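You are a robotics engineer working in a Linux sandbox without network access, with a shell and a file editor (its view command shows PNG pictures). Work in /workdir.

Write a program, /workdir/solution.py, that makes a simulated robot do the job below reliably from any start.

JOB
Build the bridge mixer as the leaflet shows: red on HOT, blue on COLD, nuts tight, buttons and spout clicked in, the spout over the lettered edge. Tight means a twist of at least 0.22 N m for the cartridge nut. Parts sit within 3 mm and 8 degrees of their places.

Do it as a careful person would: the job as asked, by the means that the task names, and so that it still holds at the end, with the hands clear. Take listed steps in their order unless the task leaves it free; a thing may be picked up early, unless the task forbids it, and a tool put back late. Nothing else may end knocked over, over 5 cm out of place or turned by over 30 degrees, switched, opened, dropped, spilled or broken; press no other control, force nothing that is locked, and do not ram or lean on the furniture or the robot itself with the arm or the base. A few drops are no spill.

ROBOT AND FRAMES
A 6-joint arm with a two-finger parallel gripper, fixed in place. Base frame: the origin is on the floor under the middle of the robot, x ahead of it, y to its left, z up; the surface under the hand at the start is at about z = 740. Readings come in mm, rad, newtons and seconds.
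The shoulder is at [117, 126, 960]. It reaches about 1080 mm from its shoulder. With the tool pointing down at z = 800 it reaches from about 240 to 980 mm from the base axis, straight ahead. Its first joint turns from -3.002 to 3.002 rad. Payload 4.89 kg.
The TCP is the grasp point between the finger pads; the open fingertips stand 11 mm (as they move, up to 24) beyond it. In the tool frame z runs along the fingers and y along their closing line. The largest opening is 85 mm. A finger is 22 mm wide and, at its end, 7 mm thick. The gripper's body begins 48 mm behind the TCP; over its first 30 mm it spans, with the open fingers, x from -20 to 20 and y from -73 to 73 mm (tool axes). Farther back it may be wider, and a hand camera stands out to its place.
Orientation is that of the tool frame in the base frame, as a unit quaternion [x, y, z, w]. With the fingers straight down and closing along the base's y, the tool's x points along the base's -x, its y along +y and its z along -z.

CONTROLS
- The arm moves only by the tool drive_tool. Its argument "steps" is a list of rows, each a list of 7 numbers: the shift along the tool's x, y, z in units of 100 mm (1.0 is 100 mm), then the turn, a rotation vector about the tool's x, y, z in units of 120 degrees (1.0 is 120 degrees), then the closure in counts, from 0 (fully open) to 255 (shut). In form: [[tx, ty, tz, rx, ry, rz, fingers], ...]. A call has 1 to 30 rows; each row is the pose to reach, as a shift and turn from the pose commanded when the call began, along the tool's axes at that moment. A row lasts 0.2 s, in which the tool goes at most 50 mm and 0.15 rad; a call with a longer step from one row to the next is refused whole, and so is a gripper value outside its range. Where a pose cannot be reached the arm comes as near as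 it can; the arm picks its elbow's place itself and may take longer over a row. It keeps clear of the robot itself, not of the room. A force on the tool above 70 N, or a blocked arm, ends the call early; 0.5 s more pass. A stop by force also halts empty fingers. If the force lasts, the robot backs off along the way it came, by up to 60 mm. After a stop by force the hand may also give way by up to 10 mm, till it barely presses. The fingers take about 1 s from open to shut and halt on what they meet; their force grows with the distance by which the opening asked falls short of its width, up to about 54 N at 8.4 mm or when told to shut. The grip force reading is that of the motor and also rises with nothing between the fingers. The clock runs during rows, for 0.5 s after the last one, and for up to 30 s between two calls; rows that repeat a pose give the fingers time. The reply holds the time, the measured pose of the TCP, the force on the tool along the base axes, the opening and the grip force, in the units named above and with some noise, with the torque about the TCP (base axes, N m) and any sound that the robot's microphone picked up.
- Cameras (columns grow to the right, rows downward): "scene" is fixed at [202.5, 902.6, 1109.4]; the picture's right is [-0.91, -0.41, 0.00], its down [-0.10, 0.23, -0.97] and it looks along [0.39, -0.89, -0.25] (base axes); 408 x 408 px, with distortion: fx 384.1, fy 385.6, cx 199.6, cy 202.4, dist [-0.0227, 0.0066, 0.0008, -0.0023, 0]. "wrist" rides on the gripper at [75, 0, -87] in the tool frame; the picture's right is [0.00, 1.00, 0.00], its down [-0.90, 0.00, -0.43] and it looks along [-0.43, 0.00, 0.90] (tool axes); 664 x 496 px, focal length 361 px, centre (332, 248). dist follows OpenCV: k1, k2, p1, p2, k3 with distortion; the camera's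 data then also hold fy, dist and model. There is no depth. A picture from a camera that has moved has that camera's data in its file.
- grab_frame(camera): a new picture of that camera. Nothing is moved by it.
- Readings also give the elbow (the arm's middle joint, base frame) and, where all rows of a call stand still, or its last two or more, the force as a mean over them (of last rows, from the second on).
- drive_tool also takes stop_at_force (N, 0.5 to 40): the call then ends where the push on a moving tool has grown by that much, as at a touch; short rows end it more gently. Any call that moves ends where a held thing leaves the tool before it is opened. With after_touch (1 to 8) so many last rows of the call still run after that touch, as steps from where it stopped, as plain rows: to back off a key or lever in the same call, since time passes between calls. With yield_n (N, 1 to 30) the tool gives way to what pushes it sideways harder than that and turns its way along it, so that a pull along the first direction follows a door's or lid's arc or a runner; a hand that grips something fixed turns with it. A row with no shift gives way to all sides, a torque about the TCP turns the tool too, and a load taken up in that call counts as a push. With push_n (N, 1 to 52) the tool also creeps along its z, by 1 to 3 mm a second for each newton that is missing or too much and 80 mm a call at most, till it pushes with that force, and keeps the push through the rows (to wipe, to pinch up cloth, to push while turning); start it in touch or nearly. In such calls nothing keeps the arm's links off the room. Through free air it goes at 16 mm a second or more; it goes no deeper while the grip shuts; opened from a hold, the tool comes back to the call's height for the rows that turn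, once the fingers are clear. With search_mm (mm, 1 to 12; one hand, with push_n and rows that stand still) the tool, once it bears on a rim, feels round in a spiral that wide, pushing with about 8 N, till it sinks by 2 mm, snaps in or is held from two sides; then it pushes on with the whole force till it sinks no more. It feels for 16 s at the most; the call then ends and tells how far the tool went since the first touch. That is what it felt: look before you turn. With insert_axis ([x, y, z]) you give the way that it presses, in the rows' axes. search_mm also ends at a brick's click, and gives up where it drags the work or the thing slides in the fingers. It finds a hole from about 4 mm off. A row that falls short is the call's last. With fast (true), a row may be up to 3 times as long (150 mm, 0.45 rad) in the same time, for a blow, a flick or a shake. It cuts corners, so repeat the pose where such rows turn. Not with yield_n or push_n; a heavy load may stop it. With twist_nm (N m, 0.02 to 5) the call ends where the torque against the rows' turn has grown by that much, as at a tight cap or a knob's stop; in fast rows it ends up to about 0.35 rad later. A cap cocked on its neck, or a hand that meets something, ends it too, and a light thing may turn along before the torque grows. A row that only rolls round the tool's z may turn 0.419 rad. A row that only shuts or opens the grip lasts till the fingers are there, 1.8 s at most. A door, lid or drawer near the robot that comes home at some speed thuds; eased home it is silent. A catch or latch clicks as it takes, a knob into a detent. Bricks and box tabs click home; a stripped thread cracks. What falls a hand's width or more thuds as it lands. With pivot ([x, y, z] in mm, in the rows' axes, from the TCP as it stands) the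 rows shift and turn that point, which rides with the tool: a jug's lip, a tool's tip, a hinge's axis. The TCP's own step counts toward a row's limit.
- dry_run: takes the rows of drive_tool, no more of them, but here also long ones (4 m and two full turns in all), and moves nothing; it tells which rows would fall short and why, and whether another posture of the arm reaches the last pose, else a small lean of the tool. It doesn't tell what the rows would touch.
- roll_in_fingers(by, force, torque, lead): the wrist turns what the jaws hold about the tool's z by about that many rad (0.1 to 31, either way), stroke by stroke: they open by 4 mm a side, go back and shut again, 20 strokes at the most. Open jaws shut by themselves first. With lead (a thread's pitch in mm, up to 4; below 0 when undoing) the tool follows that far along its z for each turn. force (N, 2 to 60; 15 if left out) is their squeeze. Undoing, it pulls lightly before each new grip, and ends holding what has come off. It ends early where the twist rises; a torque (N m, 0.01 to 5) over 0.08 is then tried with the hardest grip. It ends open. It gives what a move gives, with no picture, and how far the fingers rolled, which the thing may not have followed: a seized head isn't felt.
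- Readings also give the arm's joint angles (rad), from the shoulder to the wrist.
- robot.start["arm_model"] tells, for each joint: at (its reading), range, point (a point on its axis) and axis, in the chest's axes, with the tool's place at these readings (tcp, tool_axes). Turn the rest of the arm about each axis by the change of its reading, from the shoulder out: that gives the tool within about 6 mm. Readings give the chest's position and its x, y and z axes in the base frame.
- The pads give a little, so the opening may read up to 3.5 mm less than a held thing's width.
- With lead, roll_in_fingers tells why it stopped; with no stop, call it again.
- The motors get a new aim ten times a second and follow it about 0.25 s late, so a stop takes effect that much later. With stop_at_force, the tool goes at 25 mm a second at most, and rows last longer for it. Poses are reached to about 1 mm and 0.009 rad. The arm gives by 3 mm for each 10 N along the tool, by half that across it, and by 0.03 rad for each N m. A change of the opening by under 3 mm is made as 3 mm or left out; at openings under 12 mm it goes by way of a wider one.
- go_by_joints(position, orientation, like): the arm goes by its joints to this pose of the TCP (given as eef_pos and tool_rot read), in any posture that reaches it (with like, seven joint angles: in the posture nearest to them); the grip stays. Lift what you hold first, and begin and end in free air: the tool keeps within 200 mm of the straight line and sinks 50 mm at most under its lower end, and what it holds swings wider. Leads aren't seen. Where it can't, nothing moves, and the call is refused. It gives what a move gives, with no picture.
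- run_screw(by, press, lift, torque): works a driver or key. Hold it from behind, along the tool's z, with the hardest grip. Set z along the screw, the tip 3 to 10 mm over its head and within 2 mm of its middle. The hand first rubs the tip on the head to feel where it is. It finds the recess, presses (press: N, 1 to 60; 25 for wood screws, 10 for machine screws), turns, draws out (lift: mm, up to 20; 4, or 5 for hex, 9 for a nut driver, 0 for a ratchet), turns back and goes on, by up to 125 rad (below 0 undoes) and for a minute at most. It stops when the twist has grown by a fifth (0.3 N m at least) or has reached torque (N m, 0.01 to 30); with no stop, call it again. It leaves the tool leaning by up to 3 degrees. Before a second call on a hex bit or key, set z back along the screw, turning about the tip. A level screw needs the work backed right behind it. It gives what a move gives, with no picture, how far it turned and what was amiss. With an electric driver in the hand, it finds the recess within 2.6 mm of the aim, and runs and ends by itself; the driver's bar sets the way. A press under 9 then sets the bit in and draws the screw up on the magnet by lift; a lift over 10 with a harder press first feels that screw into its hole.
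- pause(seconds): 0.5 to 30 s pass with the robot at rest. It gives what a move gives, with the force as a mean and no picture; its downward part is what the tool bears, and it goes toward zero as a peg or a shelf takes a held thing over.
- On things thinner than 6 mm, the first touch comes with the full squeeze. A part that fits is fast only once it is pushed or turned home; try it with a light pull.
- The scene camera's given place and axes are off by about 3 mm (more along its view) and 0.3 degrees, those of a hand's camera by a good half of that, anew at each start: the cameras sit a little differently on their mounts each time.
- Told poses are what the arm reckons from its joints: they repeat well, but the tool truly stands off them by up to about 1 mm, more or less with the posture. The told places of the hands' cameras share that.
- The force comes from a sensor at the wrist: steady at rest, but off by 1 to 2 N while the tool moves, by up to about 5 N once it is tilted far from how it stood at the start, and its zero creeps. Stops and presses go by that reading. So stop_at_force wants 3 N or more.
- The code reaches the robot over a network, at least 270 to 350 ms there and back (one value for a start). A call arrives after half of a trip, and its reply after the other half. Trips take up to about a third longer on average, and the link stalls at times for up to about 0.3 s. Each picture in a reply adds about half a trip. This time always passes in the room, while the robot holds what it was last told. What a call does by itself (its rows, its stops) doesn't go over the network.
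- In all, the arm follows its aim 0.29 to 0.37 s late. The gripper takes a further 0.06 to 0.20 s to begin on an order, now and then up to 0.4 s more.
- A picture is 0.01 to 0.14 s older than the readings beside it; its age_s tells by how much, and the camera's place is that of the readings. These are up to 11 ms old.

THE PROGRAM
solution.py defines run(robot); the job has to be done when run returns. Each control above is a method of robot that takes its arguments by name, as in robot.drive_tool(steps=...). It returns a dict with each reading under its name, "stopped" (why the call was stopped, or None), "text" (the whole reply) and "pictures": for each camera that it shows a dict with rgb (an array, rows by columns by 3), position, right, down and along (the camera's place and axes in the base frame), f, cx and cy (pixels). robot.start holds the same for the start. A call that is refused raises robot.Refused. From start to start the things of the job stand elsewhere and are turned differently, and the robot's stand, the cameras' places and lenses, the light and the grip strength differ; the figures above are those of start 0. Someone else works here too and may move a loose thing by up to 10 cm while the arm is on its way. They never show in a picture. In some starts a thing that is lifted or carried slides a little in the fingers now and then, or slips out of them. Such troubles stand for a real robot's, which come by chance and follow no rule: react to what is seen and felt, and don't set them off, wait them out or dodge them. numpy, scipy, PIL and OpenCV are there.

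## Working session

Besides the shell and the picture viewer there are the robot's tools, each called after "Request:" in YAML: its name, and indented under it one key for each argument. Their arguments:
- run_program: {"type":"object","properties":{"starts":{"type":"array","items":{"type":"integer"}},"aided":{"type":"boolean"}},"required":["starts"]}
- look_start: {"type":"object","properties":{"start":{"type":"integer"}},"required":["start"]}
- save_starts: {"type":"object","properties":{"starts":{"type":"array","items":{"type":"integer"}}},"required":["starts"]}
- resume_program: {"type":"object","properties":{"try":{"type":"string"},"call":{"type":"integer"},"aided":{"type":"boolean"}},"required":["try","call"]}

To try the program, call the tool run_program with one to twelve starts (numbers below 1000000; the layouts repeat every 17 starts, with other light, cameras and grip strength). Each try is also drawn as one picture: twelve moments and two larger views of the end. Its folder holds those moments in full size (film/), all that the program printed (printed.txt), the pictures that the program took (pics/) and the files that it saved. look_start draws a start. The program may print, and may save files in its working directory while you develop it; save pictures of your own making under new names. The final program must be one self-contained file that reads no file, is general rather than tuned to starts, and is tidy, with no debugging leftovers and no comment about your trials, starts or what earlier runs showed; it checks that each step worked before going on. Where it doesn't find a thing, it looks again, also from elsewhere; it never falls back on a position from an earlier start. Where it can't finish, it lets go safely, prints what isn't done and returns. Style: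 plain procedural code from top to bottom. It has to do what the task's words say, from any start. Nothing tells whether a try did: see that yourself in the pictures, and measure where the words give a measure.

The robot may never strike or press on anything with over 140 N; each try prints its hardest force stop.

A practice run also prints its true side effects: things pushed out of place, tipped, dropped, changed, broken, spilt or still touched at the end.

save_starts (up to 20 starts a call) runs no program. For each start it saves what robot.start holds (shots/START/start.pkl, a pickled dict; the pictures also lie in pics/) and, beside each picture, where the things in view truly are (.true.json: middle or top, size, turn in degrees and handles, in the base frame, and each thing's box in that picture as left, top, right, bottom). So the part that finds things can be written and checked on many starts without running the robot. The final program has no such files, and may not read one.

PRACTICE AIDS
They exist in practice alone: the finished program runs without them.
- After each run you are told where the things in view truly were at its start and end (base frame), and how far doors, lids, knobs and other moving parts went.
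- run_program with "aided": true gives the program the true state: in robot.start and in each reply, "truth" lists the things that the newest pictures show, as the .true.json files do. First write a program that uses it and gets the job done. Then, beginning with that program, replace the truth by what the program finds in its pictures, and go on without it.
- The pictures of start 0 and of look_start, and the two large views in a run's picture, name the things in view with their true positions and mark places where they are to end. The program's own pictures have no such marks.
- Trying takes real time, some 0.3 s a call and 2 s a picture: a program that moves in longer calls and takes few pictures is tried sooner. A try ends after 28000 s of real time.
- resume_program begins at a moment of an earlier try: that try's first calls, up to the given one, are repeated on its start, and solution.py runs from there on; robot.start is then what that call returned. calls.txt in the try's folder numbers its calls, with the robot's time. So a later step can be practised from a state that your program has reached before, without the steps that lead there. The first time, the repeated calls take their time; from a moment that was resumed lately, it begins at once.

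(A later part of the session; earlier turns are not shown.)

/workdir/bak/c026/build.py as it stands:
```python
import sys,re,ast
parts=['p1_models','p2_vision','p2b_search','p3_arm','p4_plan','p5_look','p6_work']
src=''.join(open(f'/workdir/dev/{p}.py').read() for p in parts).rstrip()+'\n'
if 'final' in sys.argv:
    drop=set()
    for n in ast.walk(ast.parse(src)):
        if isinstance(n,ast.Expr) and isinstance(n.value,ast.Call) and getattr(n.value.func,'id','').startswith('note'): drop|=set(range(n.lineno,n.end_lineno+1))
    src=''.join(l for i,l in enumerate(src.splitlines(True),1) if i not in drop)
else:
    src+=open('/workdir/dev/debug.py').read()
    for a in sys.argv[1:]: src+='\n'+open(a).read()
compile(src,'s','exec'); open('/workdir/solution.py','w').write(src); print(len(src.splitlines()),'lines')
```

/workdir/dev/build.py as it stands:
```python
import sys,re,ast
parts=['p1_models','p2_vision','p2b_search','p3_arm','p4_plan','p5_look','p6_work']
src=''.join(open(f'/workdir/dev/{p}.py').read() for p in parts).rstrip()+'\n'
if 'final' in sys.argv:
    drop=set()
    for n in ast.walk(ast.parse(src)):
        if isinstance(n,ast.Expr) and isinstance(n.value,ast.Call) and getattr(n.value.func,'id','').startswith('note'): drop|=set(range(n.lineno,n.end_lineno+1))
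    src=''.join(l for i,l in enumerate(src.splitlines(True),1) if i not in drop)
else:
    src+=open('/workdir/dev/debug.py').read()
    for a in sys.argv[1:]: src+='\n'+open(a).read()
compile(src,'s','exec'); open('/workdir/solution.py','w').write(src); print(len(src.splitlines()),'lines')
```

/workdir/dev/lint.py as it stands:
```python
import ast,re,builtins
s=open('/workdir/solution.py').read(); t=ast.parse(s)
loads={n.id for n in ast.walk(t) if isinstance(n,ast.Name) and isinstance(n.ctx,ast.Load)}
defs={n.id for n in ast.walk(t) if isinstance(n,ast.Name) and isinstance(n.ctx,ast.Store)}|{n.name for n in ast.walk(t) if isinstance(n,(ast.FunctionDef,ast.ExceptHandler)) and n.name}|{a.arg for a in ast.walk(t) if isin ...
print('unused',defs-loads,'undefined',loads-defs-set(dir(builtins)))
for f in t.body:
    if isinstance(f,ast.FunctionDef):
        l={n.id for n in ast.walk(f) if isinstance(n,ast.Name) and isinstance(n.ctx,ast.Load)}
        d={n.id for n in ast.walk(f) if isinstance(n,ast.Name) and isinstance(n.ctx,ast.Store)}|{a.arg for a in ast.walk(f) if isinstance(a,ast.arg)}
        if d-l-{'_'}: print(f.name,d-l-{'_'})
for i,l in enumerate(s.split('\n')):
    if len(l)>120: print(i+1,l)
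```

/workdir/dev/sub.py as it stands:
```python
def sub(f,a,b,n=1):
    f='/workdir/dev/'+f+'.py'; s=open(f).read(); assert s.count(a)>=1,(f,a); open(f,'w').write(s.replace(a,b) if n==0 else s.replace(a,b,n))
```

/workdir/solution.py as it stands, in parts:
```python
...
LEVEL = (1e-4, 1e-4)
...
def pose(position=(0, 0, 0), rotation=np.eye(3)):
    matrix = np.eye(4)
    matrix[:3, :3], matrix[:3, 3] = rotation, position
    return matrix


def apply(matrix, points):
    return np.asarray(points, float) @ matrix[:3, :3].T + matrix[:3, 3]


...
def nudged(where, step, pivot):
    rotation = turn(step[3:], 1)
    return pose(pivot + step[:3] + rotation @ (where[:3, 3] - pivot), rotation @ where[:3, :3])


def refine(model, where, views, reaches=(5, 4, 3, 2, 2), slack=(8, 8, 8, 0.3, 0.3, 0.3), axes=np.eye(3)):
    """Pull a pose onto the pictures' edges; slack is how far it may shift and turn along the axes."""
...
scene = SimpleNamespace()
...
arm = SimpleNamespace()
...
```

```bash
cd /workdir && python3 dev/lint.py; awk 'length>120 {print FILENAME": "FNR": "$0}' dev/p6_work.py; wc -l dev/p*.py solution.py
```

```text
unused {'run', '_'} undefined set()
1554         guesses += [nudged(item.where, np.r_[0, 0, 0, axis * angle], arm.tool[:3, 3]) for axis in axes.T for angle in (-0.15, 0.15)]
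1555         slid += [refine(model, where, [view], (24, 18, 12, 9, 7, 5, 4, 3, 2), (3, 1, 3, 0.1, 0.1, 0.1), axes) for where in guesses]
1613     fits = [refine(model, scene.base, views, reaches, (1, 1, 0.01, *LEVEL, 1e-3)) for reaches in ((4, 3, 2, 2), (9, 7, 5, 3, 2))]
1644     for across, along in ((2.8, 0), (-2.8, 0), (0, 2.5), (0, -2.5), (5, 0), (-5, 0), (3, 2.5), (-3, -2.5), (3, -2.5), (-3, 2.5)):
1747     guesses = [pose(apply(socket, height * Z), rotation) for height in (*np.arange(kind.seat, kind.top + 3, 2), kind.seat - 2)]
1777     """Swing the spout over the lettered edge while it is still loose in its socket, with the fingers astride its bend."""
dev/p6_work.py: 20:         note("by hand", by_hand[:3, 3] - where[:3, 3], quality(item.model, where, near), quality(item.model, by_hand, near))
dev/p6_work.py: 89:         guesses += [nudged(item.where, np.r_[0, 0, 0, axis * angle], arm.tool[:3, 3]) for axis in axes.T for angle in (-0.15, 0.15)]
dev/p6_work.py: 90:         slid += [refine(model, where, [view], (24, 18, 12, 9, 7, 5, 4, 3, 2), (3, 1, 3, 0.1, 0.1, 0.1), axes) for where in guesses]
dev/p6_work.py: 150:     fits = [refine(model, scene.base, views, reaches, (1, 1, 0.01, *LEVEL, 1e-3)) for reaches in ((4, 3, 2, 2), (9, 7, 5, 3, 2))]
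dev/p6_work.py: 182:     for across, along in ((2.8, 0), (-2.8, 0), (0, 2.5), (0, -2.5), (5, 0), (-5, 0), (3, 2.5), (-3, -2.5), (3, -2.5), (-3, 2.5)):
dev/p6_work.py: 200:         note("lowered", foot(item) - kind.release, (arm.tool @ item.in_hand)[:2, 3] - goal[:2, 3], arm.force, arm.reply["stopped"])
dev/p6_work.py: 266:         note("stroke", quick, arm.roll + ROLL_LIMIT, arm.reply["torque"][2], arm.tool[:3, 3] - centre, arm.reply["finger_force"], arm.reply["stopped"])
dev/p6_work.py: 291:     guesses = [pose(apply(socket, height * Z), rotation) for height in (*np.arange(kind.seat, kind.top + 3, 2), kind.seat - 2)]
dev/p6_work.py: 316:     note_fit("above", item, max(fits, key=lambda where: quality(model, where, views)), np.array([100 * quality(model, where, views) for where in fits]))
dev/p6_work.py: 322:     """Swing the spout over the lettered edge while it is still loose in its socket, with the fingers astride its bend."""
   274 dev/p1_models.py
   227 dev/p2_vision.py
   253 dev/p2b_search.py
   135 dev/p3_arm.py
   300 dev/p4_plan.py
   290 dev/p5_look.py
   504 dev/p6_work.py
    27 dev/pl.py
    23 dev/pl2.py
    20 dev/pl3.py
  1952 solution.py
  4005 total
```

```bash
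cd /workdir && cat dev/p6_work.py | head -520
```

```text
# ---------------------------------------------------------------- carrying parts

def still_held(item):
    return arm.width > item.grip_width - 3.5


def approach(item, socket, views):
    """Bring the open hand before a part and measure it once more, choosing anew if that matters. Returns the grasp."""
    for _ in range(3):
        grasp = choose_grasp(item, socket)
        if not grasp:
            check_neighbours(item)
            raise RuntimeError("it cannot be grasped where it is")
        note_grasp(item, grasp)
        arm.grip = closure(grasp.opening)
        travel(backed(item.where @ grasp.tool, BACK_OFF))
        near = [look()]
        where = settled(item, refine(item.model, item.where, views + near, (4, 3, 2, 2)), views + near)[1]
        by_hand = refine(item.model, where, near, (8, 6, 4, 3, 2), (1, 1, 0.01, *LEVEL, 1e-4), arm.tool[:3, :3])
        note("by hand", by_hand[:3, 3] - where[:3, 3], quality(item.model, where, near), quality(item.model, by_hand, near))
        where = max(where, by_hand, key=lambda guess: quality(item.model, guess, near))
        note_fit("near", item, where, quality(item.model, where, near), quality(item.model, item.where, views))
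        if quality(item.model, where, near) < 0.6 * fair_fit(item.name):
            scene.missed.append(item.where @ grasp.tool)
            raise RuntimeError("it has been moved")
        shift, twist = apart(item.where @ grasp.tool, where @ grasp.tool)
        item.where = where
        if shift < 2 and twist < 0.08:
            break
    return grasp


def pick(item, grasp):
    """Close the fingers on a part."""
    tool = item.where @ grasp.tool
    go(backed(tool, BACK_OFF - 8), tool, stop_at_force=6)
    short = apply(np.linalg.inv(arm.tool), tool[:3, 3])
    note("in", short, arm.reply["stopped"])
    if np.linalg.norm(short) < 3:
        set_grip(SHUT)
    note("width", arm.width, grasp.width)
    narrowest = 5 if grasp.plan == "shift" else grasp.width - 3.5
    if not narrowest < arm.width < grasp.width + (1.4 if grasp.plan == "fit" and "cartridge" in item.name else 3.5):
        empty = arm.width < 3
        scene.missed.append(tool)
        set_grip(closure(grasp.opening))
        go(backed(tool, BACK_OFF))
        if empty:
            give_up_spot(item)
        else:
            scene.clutter += [middle(item)] * int(item.fit < SURE_FIT)
            check_neighbours(item)
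        raise RuntimeError("the grasp missed")
    forget(item)
    item.in_hand, item.grip_width, item.taken_at = pose(short * [1, 0, 1]) @ np.linalg.inv(grasp.tool), arm.width, tool
    scene.held.append(item)


def lift(item):
    """Lift the held part. One that leans in its holder is set upright first, lest it wedge and drag the board."""
    if item.name in TALL and tilt(item.where) < 0.15:
        go(nudged(arm.aim, np.r_[0, 0, 0, rotvec(swing(item.where[:3, 2], Z))], apply(item.where, 12 * Z)))
    start = arm.aim
    stopped = go(shifted(start, 35 * Z), stop_at_force=14)
    if stopped and still_held(item) and arm.force[2] > -3:
        stopped = go(shifted(start, 35 * Z), stop_at_force=14)
    note("lifted", arm.force, arm.width, stopped)
    require(still_held(item), "it slipped out")
    if stopped and arm.force[2] < -6:
        go(start)
        let_go(item)
        scene.missed.append(item.taken_at)
    require(not stopped, "it did not come up")


def check_hold(item):
    """Measure how the part sits in the fingers, where it may have slid. Returns the view."""
    view = look()
    require(still_held(item), "it slipped out")
    model, axes, centre = item.model, arm.tool[:3, :3], middle(item)
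    firm = refine(model, item.where, [view], (3, 2, 2), (0.3, 0.1, 0.3, 0.003, 0.01, 0.01), axes)
    pivot, swivel = (arm.tool[:3, 3] + 15 * axes[:, 2], 0.94) if item.name in TALL else (centre, 0.4)
    rotations = [turn(axes[:, 1], angle) @ item.where[:3, :3] for angle in span(-swivel, swivel, 0.09)]
    slides, lever = grid(span(-6, 6, 1), (0,), span(-6, 12, 1)) @ axes.T, (centre - pivot) @ item.where[:3, :3]
    guesses = scan(model, rotations, lambda rotation: pivot + rotation @ lever + slides, [view], 0.8)
    guesses = guesses[:3] + [shifted(item.where, -drop * Z) for drop in (0, 2, 4, 6, 9, 12)]
    slid = [refine(model, where, [view], (4, 3, 2, 2), (1, 0.1, 1, 0.003, 0.05, 0.03), axes) for where in guesses]
    if item.name == "spout":
        guesses += [nudged(item.where, np.r_[0, 0, 0, axis * angle], arm.tool[:3, 3]) for axis in axes.T for angle in (-0.15, 0.15)]
        slid += [refine(model, where, [view], (24, 18, 12, 9, 7, 5, 4, 3, 2), (3, 1, 3, 0.1, 0.1, 0.1), axes) for where in guesses]

    def merit(where):
        shift, twist = apart(where, firm)
        handicap = 0 if where is firm else 0.2 + min(0.06 * shift + twist, 0.7)
        return quality(model, where, [view]) / (1 + handicap * (0.2 if item.name == "spout" else 1))
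    note_hold(item, view, firm, max(slid, key=merit), merit)
    item.where = max([firm] + slid, key=merit)
    item.in_hand = np.linalg.inv(arm.tool) @ item.where
    return view


def tool_for(item, goal):
    return goal @ np.linalg.inv(item.in_hand)


def present_grasp(item):
    return SimpleNamespace(tool=np.linalg.inv(item.in_hand), width=item.grip_width)


def let_go(item):
    """Open the fingers and draw them back along themselves."""
    where = arm.tool @ item.in_hand
    set_grip(closure(item.grip_width + 11))
    forget(item)
    item.where = where
    scene.loose.append(item)
    go(backed(arm.aim, BACK_OFF))


def set_down(item, goal):
    """Lower the held part until it touches down, and leave it there."""
    travel(tool_for(item, shifted(goal, 30 * Z)))
    tool = tool_for(item, goal)
    check_hold(item)
    if room(tool_for(item, goal), solid_hand(arm.width), surroundings()) > 0:
        tool = tool_for(item, goal)
    go(shifted(tool, 22 * Z), shifted(tool, -4 * Z), stop_at_force=4)
    note("set down", (arm.tool @ item.in_hand)[:3, 3] - goal[:3, 3], arm.reply["stopped"])
    let_go(item)


# ---------------------------------------------------------------- fitting parts

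CLICK_FORCE, STOP_TWIST, LEAST_TWIST = 50, 0.34, 0.25


def foot(item):
    """Height of the held part's foot over the board."""
    return (arm.tool @ item.in_hand)[2, 3] - scene.base[2, 3]


def straight_down():
    """The direction of gravity along the tool's axes."""
    return [*map(float, -arm.aim[2, :3])]


def base_shift(views):
    """How far the base seems shifted in these views, by the arm's own error; None if it does not show."""
    model = scene.shapes["base"]
    fits = [refine(model, scene.base, views, reaches, (1, 1, 0.01, *LEVEL, 1e-3)) for reaches in ((4, 3, 2, 2), (9, 7, 5, 3, 2))]
    base = max(fits, key=lambda where: match(model, where, views)[0])
    note("base shift", base[:3, 3] - scene.base[:3, 3], match(model, base, views)[0])
    return base[:3, 3] - scene.base[:3, 3] if match(model, base, views)[0] > 0.25 else None


def line_up(item, goal):
    """Bring the held part over its socket, and measure both there. Returns where the part is to go."""
    kind = PARTS[item.name]
    height = (kind.top + HOVER - kind.release) * Z
    travel(tool_for(item, shifted(goal, height)))
    for _ in range(3):
        offset = base_shift([check_hold(item)])
        require(offset is not None, "the mixer has been moved")
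        measured = shifted(goal, offset)
        hover = tool_for(item, shifted(measured, height))
        shift, twist = apart(arm.aim, hover)
        if shift < 3 and twist < 0.06:
            break
        require(placing(present_grasp(item), [(0, measured)], surroundings(), 0.1), "it slid too far in the fingers")
        require(not go(hover), "the hand was stopped over the mixer")
    return measured


def feel_for_opening(item, aim):
    """Search round this aim for the opening. A rod would pivot in the fingers if dragged, so it is tapped about."""
    if item.name != "lift rod":
        if np.linalg.norm((aim - arm.aim)[:2, 3]) > 2:
            go(shifted(arm.aim, 3 * Z), shifted(aim, (arm.aim[2, 3] + 3 - aim[2, 3]) * Z), stop_at_force=8)
        drive([arm.aim] * 3, push_n=max(PARTS[item.name].push, 9), search_mm=3, insert_axis=straight_down())
        return
    closing = unit(aim[:3, 1] * [1, 1, 0])
    for across, along in ((2.8, 0), (-2.8, 0), (0, 2.5), (0, -2.5), (5, 0), (-5, 0), (3, 2.5), (-3, -2.5), (3, -2.5), (-3, 2.5)):
        over = shifted(aim, across * np.cross(closing, Z) + along * closing)
        if foot(item) > GUIDE_TOP - 6:
            go(shifted(arm.aim, (over[2, 3] - arm.aim[2, 3]) * Z), over)
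            go(shifted(over, -14 * Z), stop_at_force=4)


def lower(item, goal):
    """Lower the held part into its socket, feeling for the opening if it bears on a rim."""
    kind = PARTS[item.name]
    above = tool_for(item, shifted(goal, (kind.top + 4 - kind.release) * Z))
    go(above, stop_at_force=6)
    note("above", (arm.tool[:3, 3] - above[:3, 3]))
    arm.aim = arm.tool
    go(above, stop_at_force=6)
    overtravel = 0 if kind.release - kind.seat > 10 else 2.5 + 0.3 * kind.push
    for _ in range(3):
        go(shifted(arm.aim, (tool_for(item, goal)[2, 3] - overtravel - arm.aim[2, 3]) * Z), stop_at_force=kind.push)
        note("lowered", foot(item) - kind.release, (arm.tool @ item.in_hand)[:2, 3] - goal[:2, 3], arm.force, arm.reply["stopped"])
        if still_held(item) and foot(item) > kind.release + kind.slack:
            feel_for_opening(item, above)
            note("searched", foot(item) - kind.release, (arm.tool @ item.in_hand)[:2, 3] - goal[:2, 3])
        require(still_held(item), "it slipped out")
        require(item.name != "spout" or foot(item) > kind.release - overtravel + 1.2, "it missed its socket")
        if foot(item) < kind.release + kind.slack:
            return
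    raise RuntimeError("it does not go in")


def click_home(item, socket):
    """Press a part home with the fingertips, harder step by step, until it clicks.

    They bear shut on a button's top. For the spout they come from behind, astride the lift rod, and bear on its collar
    while they hold its pipe against turning.
    """
    if item.name == "spout":
        width, rotation = 25, socket[:3, :3] @ turn(Y, 0.52) @ DOWN
        touch = pose(apply(socket, (NECK + 6) * Z) + rotation @ (11, 0, -finger_reach(width)), rotation)
        set_grip(closure(width))
        travel(backed(touch, 30))
    else:
        width, rotation = 0, swing(arm.aim[:3, 2], -Z) @ arm.aim[:3, :3]
        touch = pose(apply(item.where, (0, 0, 13 + finger_reach(0))), rotation)
        go(backed(touch, 30))
        set_grip(SHUT)
    if go(shifted(touch, 3 * Z), shifted(touch, -7 * Z), stop_at_force=5):
        set_grip(SHUT)
        for force in (25, CLICK_FORCE, CLICK_FORCE):
            if not arm.clicked:
                drive([arm.aim] * 8, push_n=force, insert_axis=straight_down())
                note("pressed", arm.tool[:3, 3] - touch[:3, 3], arm.force, arm.clicked)
    go(arm.tool)
    set_grip(closure(width))
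    go(shifted(touch, 3 * Z))
    go(backed(touch, BACK_OFF))


def rolled(centre, roll):
    """The upright tool pose at this point in which the last joint stands at this angle."""
    return pose(centre, turn(Z, posture(pose(centre, DOWN)).roll - roll) @ DOWN)


def twist(angle, step, **options):
    """Roll the tool about its axis, in rows of this step."""
    turns = np.linspace(0, angle, max(1, int(np.ceil(abs(angle) / step))) + 1)[1:]
    return drive([arm.aim @ pose(rotation=turn(Z, a)) for a in turns], **options)


def tighten(nut):
    """Run a nut down its three turns with a light grip, then tighten it slowly. Returns whether it got tight."""
    width = PARTS["nut"].holds[0].width
    centre = np.array([*nut.where[:2, 3], scene.base[2, 3] + 69.5 + finger_reach(width)])
    arm.grip = closure(width + 10)
    blocked = go(rolled(centre + 30 * Z, arm.roll), rolled(centre, arm.roll), stop_at_force=8)
    quick, tight = 3, False
    for _ in range(0 if blocked else 12):
        twist(-ROLL_LIMIT - arm.roll, 0.41)
        go(rolled(centre, -ROLL_LIMIT))
        set_grip(closure(width - 3) if quick else SHUT)
        if quick:
            quick = 0 if twist(2 * ROLL_LIMIT, 0.41, twist_nm=0.15, push_n=4) else quick - 1
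        elif "torque" in (twist(1.79, 0.06, twist_nm=STOP_TWIST, push_n=4) or ""):
            twist(0.08, 0.02)
            tight = -arm.reply["torque"][2] >= LEAST_TWIST
        note("stroke", quick, arm.roll + ROLL_LIMIT, arm.reply["torque"][2], arm.tool[:3, 3] - centre, arm.reply["finger_force"], arm.reply["stopped"])
        set_grip(closure(width + 10))
        if tight:
            break
    go(rolled(centre + 55 * Z, arm.roll))
    return tight


def limiter_is_in(socket):
    """Whether, seen from straight above, green shows down in the bore and none on its rim."""
    view = views_of([(apply(socket, NECK * Z), 170, (0, -0.47), 0)])[0]

    def greenness(radius, height, percentile):
        points = apply(socket, np.array(circle(radius, height))[:, :3])
        red, green, blue = lookup(view.tone, project(view, points)[0]).T
        return np.percentile(green - np.maximum(red, blue), percentile)
    bore = greenness(6, PARTS["limiter"].seat + 17, 70)
    rim, metal = greenness(10.5, NECK, 90), greenness(16, SHOULDER, 50)
    note("green", bore - metal, rim - metal)
    return bore > metal + 0.1 and rim < metal + 0.27


def along_socket(item, socket, views):
    """The best fit of a part along its socket's axis, where the tall ones have some play: its quality and its pose."""
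    kind, rotation = PARTS[item.name], swing(item.where[:3, 2], Z) @ item.where[:3, :3]
    guesses = [pose(apply(socket, height * Z), rotation) for height in (*np.arange(kind.seat, kind.top + 3, 2), kind.seat - 2)]
    if item.name in TALL:
        swivels, leans = span(-0.2, 0.2, 0.015), span(-0.05, 0.05, 0.014)
        plays = grid((0,), (0,), swivels) if item.name == "spout" else grid(leans, leans, (0,))
        guesses += [nudged(guesses[0], np.r_[0, 0, 0, play], apply(guesses[0], 15 * Z)) for play in plays]
    return best_guess(item.model, guesses, views, (0.3, 0.3, 0.3, 0.01, 0.01, 0.1))


def cocked_on_socket(item, socket, views):
    """Fits of a small part that is caught askew on its socket, each with its quality and its pose."""
    kind, model, rotations, fits = PARTS[item.name], item.model, rest_rotations(item.name), []
    for height in np.arange(max(kind.seat, NECK - 8), kind.top + 1, 10):
        places = apply(socket, grid(span(-9, 9, 2), span(-9, 9, 2), span(0, 10, 2.5)) + model.middle + height * Z)
        guesses = scan(model, rotations, lambda _: places, views, 1)
        fits += [polish(model, refine(model, where, views), views, 6) for where in guesses[:5]]
    return [fit for fit in fits if not overlaps(thing(item.name, fit[1]), scene.fixed)]


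def spout_from_above(item, socket):
    """Measure the spout in its socket from above, where its turn shows best. Returns the views."""
    model, seat = item.model, apply(socket, PARTS["spout"].seat * Z)
    views = views_of([(apply(socket, (-BEND, 0, 150)), 200, (0, -0.35), 0)])
    rotations, shifts = [turn(Z, spin) for spin in span(0, 2 * np.pi, 0.04)], grid(span(-5, 5, 1), span(-5, 5, 1), (0,))
    guesses = scan(model, rotations, lambda rotation: seat + rotation @ model.middle + shifts, views, 1.2)
    fits = [refine(model, where, views, (8, 6, 4, 3, 2), (1, 1, 0.05, 0.005, 0.005, 0.1)) for where in guesses[:6]]
    note_fit("above", item, max(fits, key=lambda where: quality(model, where, views)), np.array([100 * quality(model, where, views) for where in fits]))
    item.where = max(fits, key=lambda where: quality(model, where, views))
    return views


def aim_spout(item, socket):
    """Swing the spout over the lettered edge while it is still loose in its socket, with the fingers astride its bend."""
    astride = pose((-55, 0, BEND_HEIGHT + BEND), DOWN)
    for _ in range(4):
        views = spout_from_above(item, socket)
        require(quality(item.model, item.where, views) > 0.2, "it does not stand in its socket")
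        askew = rotvec(socket[:3, :3].T @ item.where[:3, :3])[2]
        note("askew", np.degrees(askew))
        if abs(askew) < 0.06:
            return
        set_grip(closure(50))
        travel(backed(item.where @ astride, BACK_OFF))
        if not go(item.where @ astride, stop_at_force=5):
            set_grip(closure(21))
            angles = np.linspace(0, askew, 5)[1:]
            go(*(nudged(arm.aim, np.r_[0, 0, 0, -angle * Z], socket[:3, 3]) for angle in angles), stop_at_force=8)
            note("swung", arm.force, arm.reply["stopped"])
            set_grip(closure(50))
        go(backed(arm.aim, BACK_OFF))
    raise RuntimeError("it does not point over the lettered edge")


def confirm(item, socket):
    """Whether a part is seen to sit in its place. One that does not show there at all counts as lost."""
    kind = PARTS[item.name]
    if item.name == "limiter":
        item.where = socket @ pose(kind.seat * Z)
        if limiter_is_in(socket):
            return True
        look_for_lost(item)
        return False
    views = [look()] + (spout_from_above(item, socket) if item.name == "spout" else [])
    for closer in (True, False):
        offset = base_shift(views)
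        seen = socket if offset is None else shifted(socket, offset)
        fit, where = along_socket(item, seen, views)
        local = np.linalg.inv(seen) @ where
        turned = np.arctan2(local[1, 0], local[0, 0]) * kind.turns
        askew = abs(np.arctan2(np.sin(turned), np.cos(turned))) / kind.turns if item.name in ("handle", "spout") else 0
        note_fit("sits", item, where, fit, local[:3, 3] - kind.seat * Z, np.degrees(tilt(local)), np.degrees(askew))
        if fit > 0.22 and np.linalg.norm(local[:3, 3] - kind.seat * Z) < 2.9 and max(tilt(local), askew) < 0.12:
            item.where = socket @ local
            return True
        if closer:
            views += close_views(item)
    item.where = where
    if fit <= 0.22:
        look_for_lost(item)
    return False


def fit_part(item, grasp, socket):
    """Put the held part in its place, and make it fast where it has to be."""
    goal = line_up(item, grasp.goal)
    arm.clicked = False
    lower(item, goal)
    let_go(item)
    fast = True
    if item.name == "nut":
        fast = tighten(item)
    elif (item.name == "spout" or "button" in item.name) and not arm.clicked:
        item.where = goal
        if item.name == "spout":
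            aim_spout(item, socket)
        click_home(item, socket)
        fast = arm.clicked
    require(confirm(item, socket), "it does not sit in its place")
    require(fast, "it is not fast")
    forget(item)
    scene.fitted.append(item)


# ---------------------------------------------------------------- the job

HOT, COLD, MIDDLE, GUIDE = (0, SPACING, 0), (0, -SPACING, 0), (0, 0, 0), (GUIDE_X, 0, 0)
STEPS = (("red cartridge", HOT), ("blue cartridge", COLD), ("nut", HOT), ("nut", COLD),
         ("shroud", HOT), ("shroud", COLD), ("handle", HOT), ("handle", COLD),
         ("red button", HOT), ("blue button", COLD),
         ("limiter", MIDDLE), ("ring", MIDDLE), ("lift rod", GUIDE), ("spout", MIDDLE))


def is_on_socket(item, socket):
    """Whether a part is seen to rest on its socket, squarely or not; if so, it is measured there."""
    views = (spout_from_above(item, socket) if item.name == "spout" else []) + close_views(item)
    fits = [along_socket(item, socket, views)]
    if item.name not in TALL and fits[0][0] < SURE_FIT:
        fits += cocked_on_socket(item, socket, views)
    fit, item.where = best_of(fits)
    note_fit("in socket", item, item.where, fit)
    return fit > 1.3 * fair_fit(item.name)


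def look_for_lost(item):
    """Look for a part that has slipped out; near its socket it may have dropped right onto that."""
    spot = middle(item)
    forget(item)
    scene.astray.add(item.name)
    set_grip(closure(50))
    if np.linalg.norm((spot - item.socket[:3, 3])[:2]) < 60:
        item.where = item.socket @ pose(PARTS[item.name].seat * Z)
        if item.name == "limiter" and limiter_is_in(item.socket):
            scene.fitted.append(item)
        elif is_on_socket(item, item.socket):
            scene.loose.append(item)
    if missing(item.name):
        search_round(spot)


def free_hand():
    """After a trouble, put down what is still held, or look for what was lost."""
    for item in list(scene.held):
        if still_held(item):
            rise = np.clip(scene.base[2, 3] + STEM_TOP + 15 - lowest(arm.aim), 1, 80)
            go(shifted(arm.aim, rise * Z), stop_at_force=30)
        look()
        if still_held(item):
            grasp, obstacles = present_grasp(item), surroundings()
            found = placing(grasp, parking_poses(item, grasp, free_spots(item, obstacles)), obstacles, 1)
            set_down(item, found[1] if found else item.taken_at @ item.in_hand)
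        else:
            look_for_lost(item)


def fetch(name, socket, attempt):
    """Take a part and fit it, or else set it down so that it can be taken for fitting."""
    item, views = locate(name, socket, attempt)
    item.socket = socket
    grasp = approach(item, socket, views)
    pick(item, grasp)
    lift(item)
    if grasp.plan == "fit":
        fit_part(item, grasp, socket)
    else:
        set_down(item, grasp.goal)


def do_step(name, place):
    """Get one part into its place, trying again after a trouble. Returns whether it is done."""
    troubled, before = False, len(scene.fitted)
    for attempt in range(1, 14):
        try:
            if troubled:
                free_hand()
                follow_mixer()
            troubled = False
            if len(scene.fitted) == before:
                fetch(name, scene.base @ pose(place), attempt)
        except (RuntimeError, arm.robot.Refused) as trouble:
            print(f"{name}: {trouble}")
            troubled = True
            note("TROUBLE", trouble)
        if len(scene.fitted) > before:
            return True
    return False


def stand_clear():
    """Put down whatever is still held, and lift the open hand away."""
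    try:
        free_hand()
    except (RuntimeError, arm.robot.Refused):
        for item in list(scene.held):
            go(shifted(arm.aim, (scene.base[2, 3] + TABLE - lowest(arm.aim)) * Z), stop_at_force=4)
            let_go(item)
    go(drawn_in(shifted(arm.aim, max(BOARD_TOP + 280 - arm.aim[2, 3], 1) * Z)))
    set_grip(OPEN)


def run(robot):
    start_arm(robot)
    vars(scene).update(shapes=build_shapes(), base=None, fixed=[], loose=[], fitted=[], held=[],
                       astray=set(), clutter=[], missed=[])
    left = list(STEPS)
    try:
        find_mixer()
        survey(0)
    except (RuntimeError, robot.Refused) as trouble:
        print(f"looking round: {trouble}")
    while scene.fixed and left and do_step(*left[0]):
        note("===== done", left[0][0])
        left.pop(0)
    stand_clear()
    print("Not done: " + ", ".join(name for name, _ in left) if left else "The mixer is built.")
    note_end()
```

```bash
cd /workdir && cat dev/sub.py && cat > /tmp/e2.py <<'EOF'
exec(open('dev/sub.py').read())
P='p6_work'
sub(P,'''        guesses += [nudged(item.where, np.r_[0, 0, 0, axis * angle], arm.tool[:3, 3]) for axis in axes.T for angle in (-0.15, 0.15)]
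''','''        guesses += [nudged(item.where, np.r_[0, 0, 0, axis * angle], arm.tool[:3, 3])
                    for axis in axes.T for angle in (-0.15, 0.15)]
''')
sub(P,'''        slid += [refine(model, where, [view], (24, 18, 12, 9, 7, 5, 4, 3, 2), (3, 1, 3, 0.1, 0.1, 0.1), axes) for where in guesses]
''','''        slid += [refine(model, where, [view], (24, 18, 12, 9, 7, 5, 4, 3, 2), (3, 1, 3, 0.1, 0.1, 0.1), axes)
                 for where in guesses]
''')
sub(P,'''    fits = [refine(model, scene.base, views, reaches, (1, 1, 0.01, *LEVEL, 1e-3)) for reaches in ((4, 3, 2, 2), (9, 7, 5, 3, 2))]
''','''    fits = [refine(model, scene.base, views, reaches, (1, 1, 0.01, *LEVEL, 1e-3))
            for reaches in ((4, 3, 2, 2), (9, 7, 5, 3, 2))]
''')
sub(P,'''    for across, along in ((2.8, 0), (-2.8, 0), (0, 2.5), (0, -2.5), (5, 0), (-5, 0), (3, 2.5), (-3, -2.5), (3, -2.5), (-3, 2.5)):
''','''    taps = (2.8, 0), (-2.8, 0), (0, 2.5), (0, -2.5), (5, 0), (-5, 0), (3, 2.5), (-3, -2.5), (3, -2.5), (-3, 2.5)
    for across, along in taps:
''')
sub(P,'''    """Swing the spout over the lettered edge while it is still loose in its socket, with the fingers astride its bend."""
''','''    """Swing the spout over the lettered edge while it is still loose in its socket, the fingers astride its bend."""
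''')
sub(P,'''    guesses = [pose(apply(socket, height * Z), rotation) for height in (*np.arange(kind.seat, kind.top + 3, 2), kind.seat - 2)]
''','''    heights = *np.arange(kind.seat, kind.top + 3, 2), kind.seat - 2
    guesses = [pose(apply(socket, height * Z), rotation) for height in heights]
''')
EOF
python3 /tmp/e2.py; python3 dev/build.py final; python3 dev/lint.py; awk 'length>120' solution.py; wc -l solution.py; python3 --version
```

```text
def sub(f,a,b,n=1):
    f='/workdir/dev/'+f+'.py'; s=open(f).read(); assert s.count(a)>=1,(f,a); open(f,'w').write(s.replace(a,b) if n==0 else s.replace(a,b,n))
1957 lines
unused {'run', '_'} undefined set()
1957 solution.py
Python 3.13.15
```

Request:
run_program:
  starts: [79,80,81,82,83,84]

```text
start 79: the program ran to its end; ended at 1322 s after 512 calls; force stops 0; side effects: none; picture: runs/030_start79/film.png
truly, at the start (base frame, mm): red cartridge middle [688.0, -356.0, 775.0], turned -54.0 degrees; tap shroud middle [675.0, 323.0, 762.0], turned -144.0 degrees; cross handle middle [909.0, 260.0, 761.0], turned 163.0 degrees; blue cartridge middle [914.0, 124.0, 787.0], turned -55.0 degrees; tap shroud middle [985.0, -142.0, 769.0], turned 51.0 degrees; cross handle middle [838.0, -369.0, 753.0], turned 103.0 degrees; flow limiter middle [896.0, -368.0, 748.0], turned -4.0 degrees; spout ring middle [954.0, 334.0, 756.0], turned 95.0 degrees; lift rod middle [985.0, -215.0, 793.0], turned -90.0 degrees; cartridge nut middle [657.0, -91.0, 748.0], turned 70.0 degrees; red button middle [933.0, -234.0, 758.0], turned 77.0 degrees; cartridge nut middle [659.0, -281.0, 748.0], turned -164.0 degrees; blue button middle [946.0, 41.0, 758.0], turned -45.0 degrees; swan-neck spout middle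 [1050.0, 308.0, 754.0], turned 134.0 degrees; mixer base middle [810.0, -15.0, 789.0], turned -90.0 degrees
truly, at the end (base frame, mm): red cartridge middle [810.0, 88.0, 835.0], turned -91.0 degrees; tap shroud middle [676.0, 322.0, 757.0], turned -146.0 degrees; cross handle middle [909.0, 260.0, 761.0], turned 163.0 degrees; blue cartridge middle [807.0, -68.0, 835.0], turned -91.0 degrees; tap shroud middle [985.0, -142.0, 769.0], turned 51.0 degrees; cross handle middle [838.0, -370.0, 752.0], turned 104.0 degrees; spout ring middle [954.0, 336.0, 755.0], turned 95.0 degrees; lift rod middle [985.0, -215.0, 793.0], turned -90.0 degrees; cartridge nut middle [810.0, 88.0, 823.0], turned 55.0 degrees; red button middle [933.0, -234.0, 758.0], turned 77.0 degrees; cartridge nut middle [591.0, 152.0, 748.0], turned -135.0 degrees; blue button middle [946.0, 41.0, 758.0], turned -45.0 degrees; swan-neck spout middle [1050.0, 308.0, 754.0], turned 134.0 degrees; mixer base middle [809.0, 10.0, 789.0], turned -91.0 degrees; mixer board middle [860.0, -15.0, 758.0], turned -90.0 degrees
nut: it is not fast
nut: it did not come up
nut: it does not go in
nut: it does not go in
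nut: it does not go in
nut: it does not go in
nut: it does not go in
nut: it does not go in
nut: it does not go in
nut: it does not go in
nut: it does not go in
nut: it does not go in
nut: it does not go in
Not done: nut, nut, shroud, shroud, handle, handle, red button, blue button, limiter, ring, lift rod, spout

start 80: the program ran to its end; ended at 1222 s after 489 calls; force stops 0; side effects: none; picture: runs/030_start80/film.png
truly, at the start (base frame, mm): red cartridge middle [667.0, -86.0, 787.0], turned 45.0 degrees; tap shroud middle [632.0, 455.0, 763.0], turned -49.0 degrees; cross handle middle [787.0, 466.0, 761.0], turned -23.0 degrees; blue cartridge middle [885.0, 122.0, 787.0], turned 174.0 degrees; tap shroud middle [935.0, 53.0, 769.0], turned 45.0 degrees; cross handle middle [942.0, -212.0, 758.0], turned 170.0 degrees; flow limiter middle [844.0, -120.0, 760.0], turned -172.0 degrees; spout ring middle [843.0, 365.0, 760.0], turned 38.0 degrees; lift rod middle [935.0, -65.0, 793.0], turned -90.0 degrees; cartridge nut middle [619.0, 341.0, 748.0], turned -83.0 degrees; red button middle [824.0, -54.0, 758.0], turned 33.0 degrees; cartridge nut middle [729.0, -100.0, 760.0], turned -72.0 degrees; blue button middle [922.0, 262.0, 758.0], turned -178.0 degrees; swan-neck spout middle [962.0, 476.0, 758.0], turned 59.0 degrees
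truly, at the end (base frame, mm): red cartridge middle [756.0, 233.0, 835.0], turned 1.0 degrees; tap shroud middle [631.0, 455.0, 763.0], turned -47.0 degrees; cross handle middle [787.0, 466.0, 761.0], turned -23.0 degrees; blue cartridge middle [757.0, 77.0, 835.0], turned 91.0 degrees; tap shroud middle [935.0, 53.0, 769.0], turned 45.0 degrees; cross handle middle [942.0, -214.0, 757.0], turned 168.0 degrees; flow limiter middle [844.0, -120.0, 760.0], turned -172.0 degrees; spout ring middle [843.0, 365.0, 760.0], turned 38.0 degrees; lift rod middle [935.0, -65.0, 793.0], turned -90.0 degrees; cartridge nut middle [756.0, 233.0, 823.0], turned -109.0 degrees; red button middle [824.0, -54.0, 758.0], turned 33.0 degrees; cartridge nut middle [536.0, 271.0, 748.0], turned -14.0 degrees; blue button middle [922.0, 262.0, 758.0], turned -178.0 degrees; swan-neck spout middle [962.0, 476.0, 758.0], turned 59.0 degrees; mixer base middle [756.0, 155.0, 789.0], turned -89.0 degrees; mixer board middle [810.0, 135.0, 758.0], turned -90.0 degrees
nut: it is not fast
nut: it did not come up
nut: it does not go in
nut: it does not go in
nut: it does not go in
nut: stopped in row 6: the held thing left the tool; the commanded pose is now the measured one
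nut: it does not go in
nut: it does not go in
nut: it does not go in
nut: it does not go in
nut: it does not go in
nut: it does not go in
Not done: nut, nut, shroud, shroud, handle, handle, red button, blue button, limiter, ring, lift rod, spout

start 81: the program ran to its end; ended at 1340 s after 507 calls; force stops 0; side effects: none; picture: runs/030_start81/film.png
truly, at the start (base frame, mm): red cartridge middle [551.0, -251.0, 775.0], turned 94.0 degrees; tap shroud middle [637.0, 388.0, 764.0], turned -170.0 degrees; cross handle middle [801.0, 351.0, 761.0], turned 13.0 degrees; blue cartridge middle [894.0, 130.0, 787.0], turned 79.0 degrees; tap shroud middle [863.0, -82.0, 769.0], turned -19.0 degrees; cross handle middle [738.0, -233.0, 761.0], turned 180.0 degrees; flow limiter middle [791.0, -224.0, 760.0], turned 82.0 degrees; spout ring middle [823.0, 274.0, 760.0], turned -59.0 degrees; lift rod middle [885.0, -165.0, 793.0], turned -90.0 degrees; cartridge nut middle [618.0, 165.0, 760.0], turned 69.0 degrees; red button middle [801.0, -108.0, 758.0], turned -162.0 degrees; cartridge nut middle [623.0, -293.0, 760.0], turned 79.0 degrees; blue button middle [901.0, 63.0, 758.0], turned 174.0 degrees; swan-neck spout middle [935.0, 379.0, 757.0], turned 11.0 degrees; mixer base middle [710.0, 35.0, 789.0], turned -90.0 degrees; mixer board middle [760.0, 35.0, 758.0], turned -90.0 degrees
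truly, at the end (base frame, mm): tap shroud middle [637.0, 390.0, 764.0], turned -169.0 degrees; cross handle middle [801.0, 351.0, 761.0], turned 13.0 degrees; tap shroud middle [863.0, -82.0, 769.0], turned -19.0 degrees; cross handle middle [738.0, -233.0, 761.0], turned 180.0 degrees; flow limiter middle [791.0, -224.0, 760.0], turned 82.0 degrees; spout ring middle [823.0, 274.0, 760.0], turned -59.0 degrees; cartridge nut middle [708.0, 125.0, 823.0], turned 58.0 degrees; red button middle [801.0, -108.0, 758.0], turned -162.0 degrees; cartridge nut middle [488.0, 347.0, 748.0], turned 105.0 degrees; blue button middle [901.0, 63.0, 758.0], turned 174.0 degrees; swan-neck spout middle [935.0, 379.0, 757.0], turned 11.0 degrees
nut: it is not fast
nut: it did not come up
nut: it does not go in
nut: the grasp missed
nut: it does not go in
nut: it does not go in
nut: it does not go in
nut: it does not go in
nut: it does not go in
nut: it does not go in
nut: it does not go in
nut: it does not go in
nut: it does not go in
Not done: nut, nut, shroud, shroud, handle, handle, red button, blue button, limiter, ring, lift rod, spout

start 82: the program ran to its end; ended at 1089 s after 466 calls; force stops 0; side effects: none; picture: runs/030_start82/film.png
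truly, at the start (base frame, mm): red cartridge middle [518.0, -102.0, 775.0], turned 162.0 degrees; tap shroud middle [600.0, 415.0, 757.0], turned -11.0 degrees; cross handle middle [706.0, 322.0, 761.0], turned 179.0 degrees; blue cartridge middle [842.0, 186.0, 787.0], turned 23.0 degrees; tap shroud middle [777.0, 99.0, 769.0], turned 158.0 degrees; cross handle middle [879.0, -284.0, 757.0], turned 167.0 degrees; flow limiter middle [896.0, -194.0, 748.0], turned 98.0 degrees; spout ring middle [830.0, 387.0, 755.0], turned 51.0 degrees; lift rod middle [835.0, -165.0, 793.0], turned -90.0 degrees; cartridge nut middle [539.0, 220.0, 755.0], turned -105.0 degrees; red button middle [808.0, -105.0, 758.0], turned 20.0 degrees; cartridge nut middle [513.0, -261.0, 748.0], turned 59.0 degrees; blue button middle [767.0, 203.0, 758.0], turned -143.0 degrees; swan-neck spout middle [731.0, 410.0, 759.0], turned 90.0 degrees; mixer base middle [660.0, 35.0, 789.0], turned -90.0 degrees; mixer board middle [710.0, 35.0, 758.0], turned -90.0 degrees
truly, at the end (base frame, mm): red cartridge middle [657.0, 140.0, 835.0], turned -178.0 degrees; tap shroud middle [600.0, 415.0, 757.0], turned -11.0 degrees; cross handle middle [706.0, 322.0, 761.0], turned 179.0 degrees; blue cartridge middle [664.0, -16.0, 835.0], turned 92.0 degrees; tap shroud middle [777.0, 99.0, 769.0], turned 158.0 degrees; cross handle middle [881.0, -284.0, 757.0], turned 165.0 degrees; flow limiter middle [896.0, -194.0, 748.0], turned 98.0 degrees; spout ring middle [831.0, 388.0, 755.0], turned 50.0 degrees; lift rod middle [835.0, -165.0, 793.0], turned -90.0 degrees; cartridge nut middle [657.0, 140.0, 823.0], turned -105.0 degrees; red button middle [808.0, -105.0, 758.0], turned 20.0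 degrees; cartridge nut middle [427.0, 372.0, 748.0], turned -92.0 degrees; blue button middle [767.0, 203.0, 758.0], turned -143.0 degrees; swan-neck spout middle [731.0, 410.0, 759.0], turned 90.0 degrees
nut: it is not fast
nut: it did not come up
nut: it does not go in
nut: it does not go in
nut: it does not go in
nut: it does not go in
nut: it does not go in
nut: stopped in row 12: the held thing left the tool; the commanded pose is now the measured one
nut: it does not go in
nut: it does not go in
nut: it does not go in
Not done: nut, nut, shroud, shroud, handle, handle, red button, blue button, limiter, ring, lift rod, spout

start 83: the program ran to its end; ended at 1116 s after 457 calls; force stops 0; side effects: none; picture: runs/030_start83/film.png
truly, at the start (base frame, mm): red cartridge middle [623.0, -192.0, 787.0], turned 129.0 degrees; tap shroud middle [606.0, 378.0, 769.0], turned -169.0 degrees; cross handle middle [783.0, 362.0, 761.0], turned 76.0 degrees; blue cartridge middle [816.0, 200.0, 787.0], turned -23.0 degrees; tap shroud middle [851.0, -27.0, 769.0], turned -90.0 degrees; cross handle middle [883.0, -225.0, 761.0], turned -55.0 degrees; flow limiter middle [722.0, -148.0, 760.0], turned -4.0 degrees; spout ring middle [787.0, 444.0, 748.0], turned 159.0 degrees; lift rod middle [885.0, -115.0, 793.0], turned -90.0 degrees; cartridge nut middle [575.0, 268.0, 748.0], turned 123.0 degrees; red button middle [900.0, -79.0, 758.0], turned 91.0 degrees; cartridge nut middle [615.0, -263.0, 757.0], turned 67.0 degrees; blue button middle [850.0, 309.0, 758.0], turned -114.0 degrees; swan-neck spout middle [902.0, 444.0, 756.0], turned 61.0 degrees; mixer base middle [710.0, 85.0, 789.0], turned -90.0 degrees
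truly, at the end (base frame, mm): red cartridge middle [711.0, 187.0, 835.0], turned 87.0 degrees; tap shroud middle [606.0, 378.0, 769.0], turned -169.0 degrees; cross handle middle [783.0, 362.0, 761.0], turned 76.0 degrees; blue cartridge middle [705.0, 31.0, 835.0], turned -2.0 degrees; tap shroud middle [851.0, -27.0, 769.0], turned -90.0 degrees; cross handle middle [883.0, -225.0, 761.0], turned -55.0 degrees; flow limiter middle [722.0, -148.0, 760.0], turned -4.0 degrees; spout ring middle [787.0, 444.0, 748.0], turned 159.0 degrees; lift rod middle [885.0, -115.0, 793.0], turned -90.0 degrees; cartridge nut middle [711.0, 187.0, 823.0], turned 110.0 degrees; red button middle [900.0, -79.0, 758.0], turned 91.0 degrees; cartridge nut middle [495.0, 325.0, 748.0], turned -104.0 degrees; blue button middle [850.0, 309.0, 758.0], turned -114.0 degrees; swan-neck spout middle [901.0, 444.0, 756.0], turned 62.0 degrees; mixer base middle [708.0, 109.0, 789.0], turned -92.0 degrees; mixer board middle [760.0, 85.0, 758.0], turned -90.0 degrees
nut: it is not fast
nut: it did not come up
nut: stopped in row 13: the held thing left the tool; the commanded pose is now the measured one
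nut: it does not go in
nut: it does not go in
nut: it does not go in
nut: it does not go in
nut: it does not go in
nut: it does not go in
nut: it does not go in
nut: stopped in row 11: the held thing left the tool; the commanded pose is now the measured one
Not done: nut, nut, shroud, shroud, handle, handle, red button, blue button, limiter, ring, lift rod, spout

start 84: the program ran to its end; ended at 1571 s after 725 calls; force stops 0; side effects: none; picture: runs/030_start84/film.png
truly, at the start (base frame, mm): red cartridge middle [656.0, -90.0, 787.0], turned 144.0 degrees; tap shroud middle [687.0, 368.0, 769.0], turned 6.0 degrees; cross handle middle [770.0, 390.0, 753.0], turned 96.0 degrees; blue cartridge middle [856.0, 223.0, 787.0], turned 12.0 degrees; tap shroud middle [873.0, -106.0, 769.0], turned -17.0 degrees; cross handle middle [843.0, -321.0, 752.0], turned 23.0 degrees; flow limiter middle [961.0, -295.0, 760.0], turned 12.0 degrees; spout ring middle [880.0, 404.0, 748.0], turned 130.0 degrees; lift rod middle [935.0, -165.0, 793.0], turned -90.0 degrees; cartridge nut middle [630.0, 167.0, 748.0], turned 116.0 degrees; red button middle [857.0, 109.0, 758.0], turned 28.0 degrees; cartridge nut middle [676.0, -302.0, 760.0], turned -45.0 degrees; blue button middle [936.0, 67.0, 758.0], turned -152.0 degrees; swan-neck spout middle [961.0, 318.0, 762.0], turned 72.0 degrees
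truly, at the end (base frame, mm): red cartridge middle [758.0, 138.0, 835.0], turned -179.0 degrees; tap shroud middle [687.0, 368.0, 769.0], turned 6.0 degrees; cross handle middle [770.0, 390.0, 752.0], turned 96.0 degrees; blue cartridge middle [761.0, -18.0, 835.0], turned 2.0 degrees; tap shroud middle [873.0, -106.0, 769.0], turned -17.0 degrees; cross handle middle [843.0, -321.0, 752.0], turned 22.0 degrees; flow limiter middle [961.0, -295.0, 760.0], turned 12.0 degrees; spout ring middle [880.0, 404.0, 748.0], turned 130.0 degrees; lift rod middle [935.0, -165.0, 793.0], turned -90.0 degrees; cartridge nut middle [758.0, 138.0, 823.0], turned 104.0 degrees; red button middle [857.0, 109.0, 758.0], turned 28.0 degrees; cartridge nut middle [678.0, -135.0, 760.0], turned -145.0 degrees; blue button middle [936.0, 67.0, 758.0], turned -152.0 degrees; swan-neck spout middle [961.0, 318.0, 762.0], turned 72.0 degrees
nut: it is not fast
nut: it did not come up
nut: stopped in row 10: the held thing left the tool; the commanded pose is now the measured one
nut: it is not to be seen
nut: it is not to be seen
nut: it is not to be seen
nut: it is not to be seen
nut: it is not to be seen
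nut: it is not to be seen
nut: it is not to be seen
nut: it is not to be seen
nut: it is not to be seen
nut: it is not to be seen
Not done: nut, nut, shroud, shroud, handle, handle, red button, blue button, limiter, ring, lift rod, spout
```

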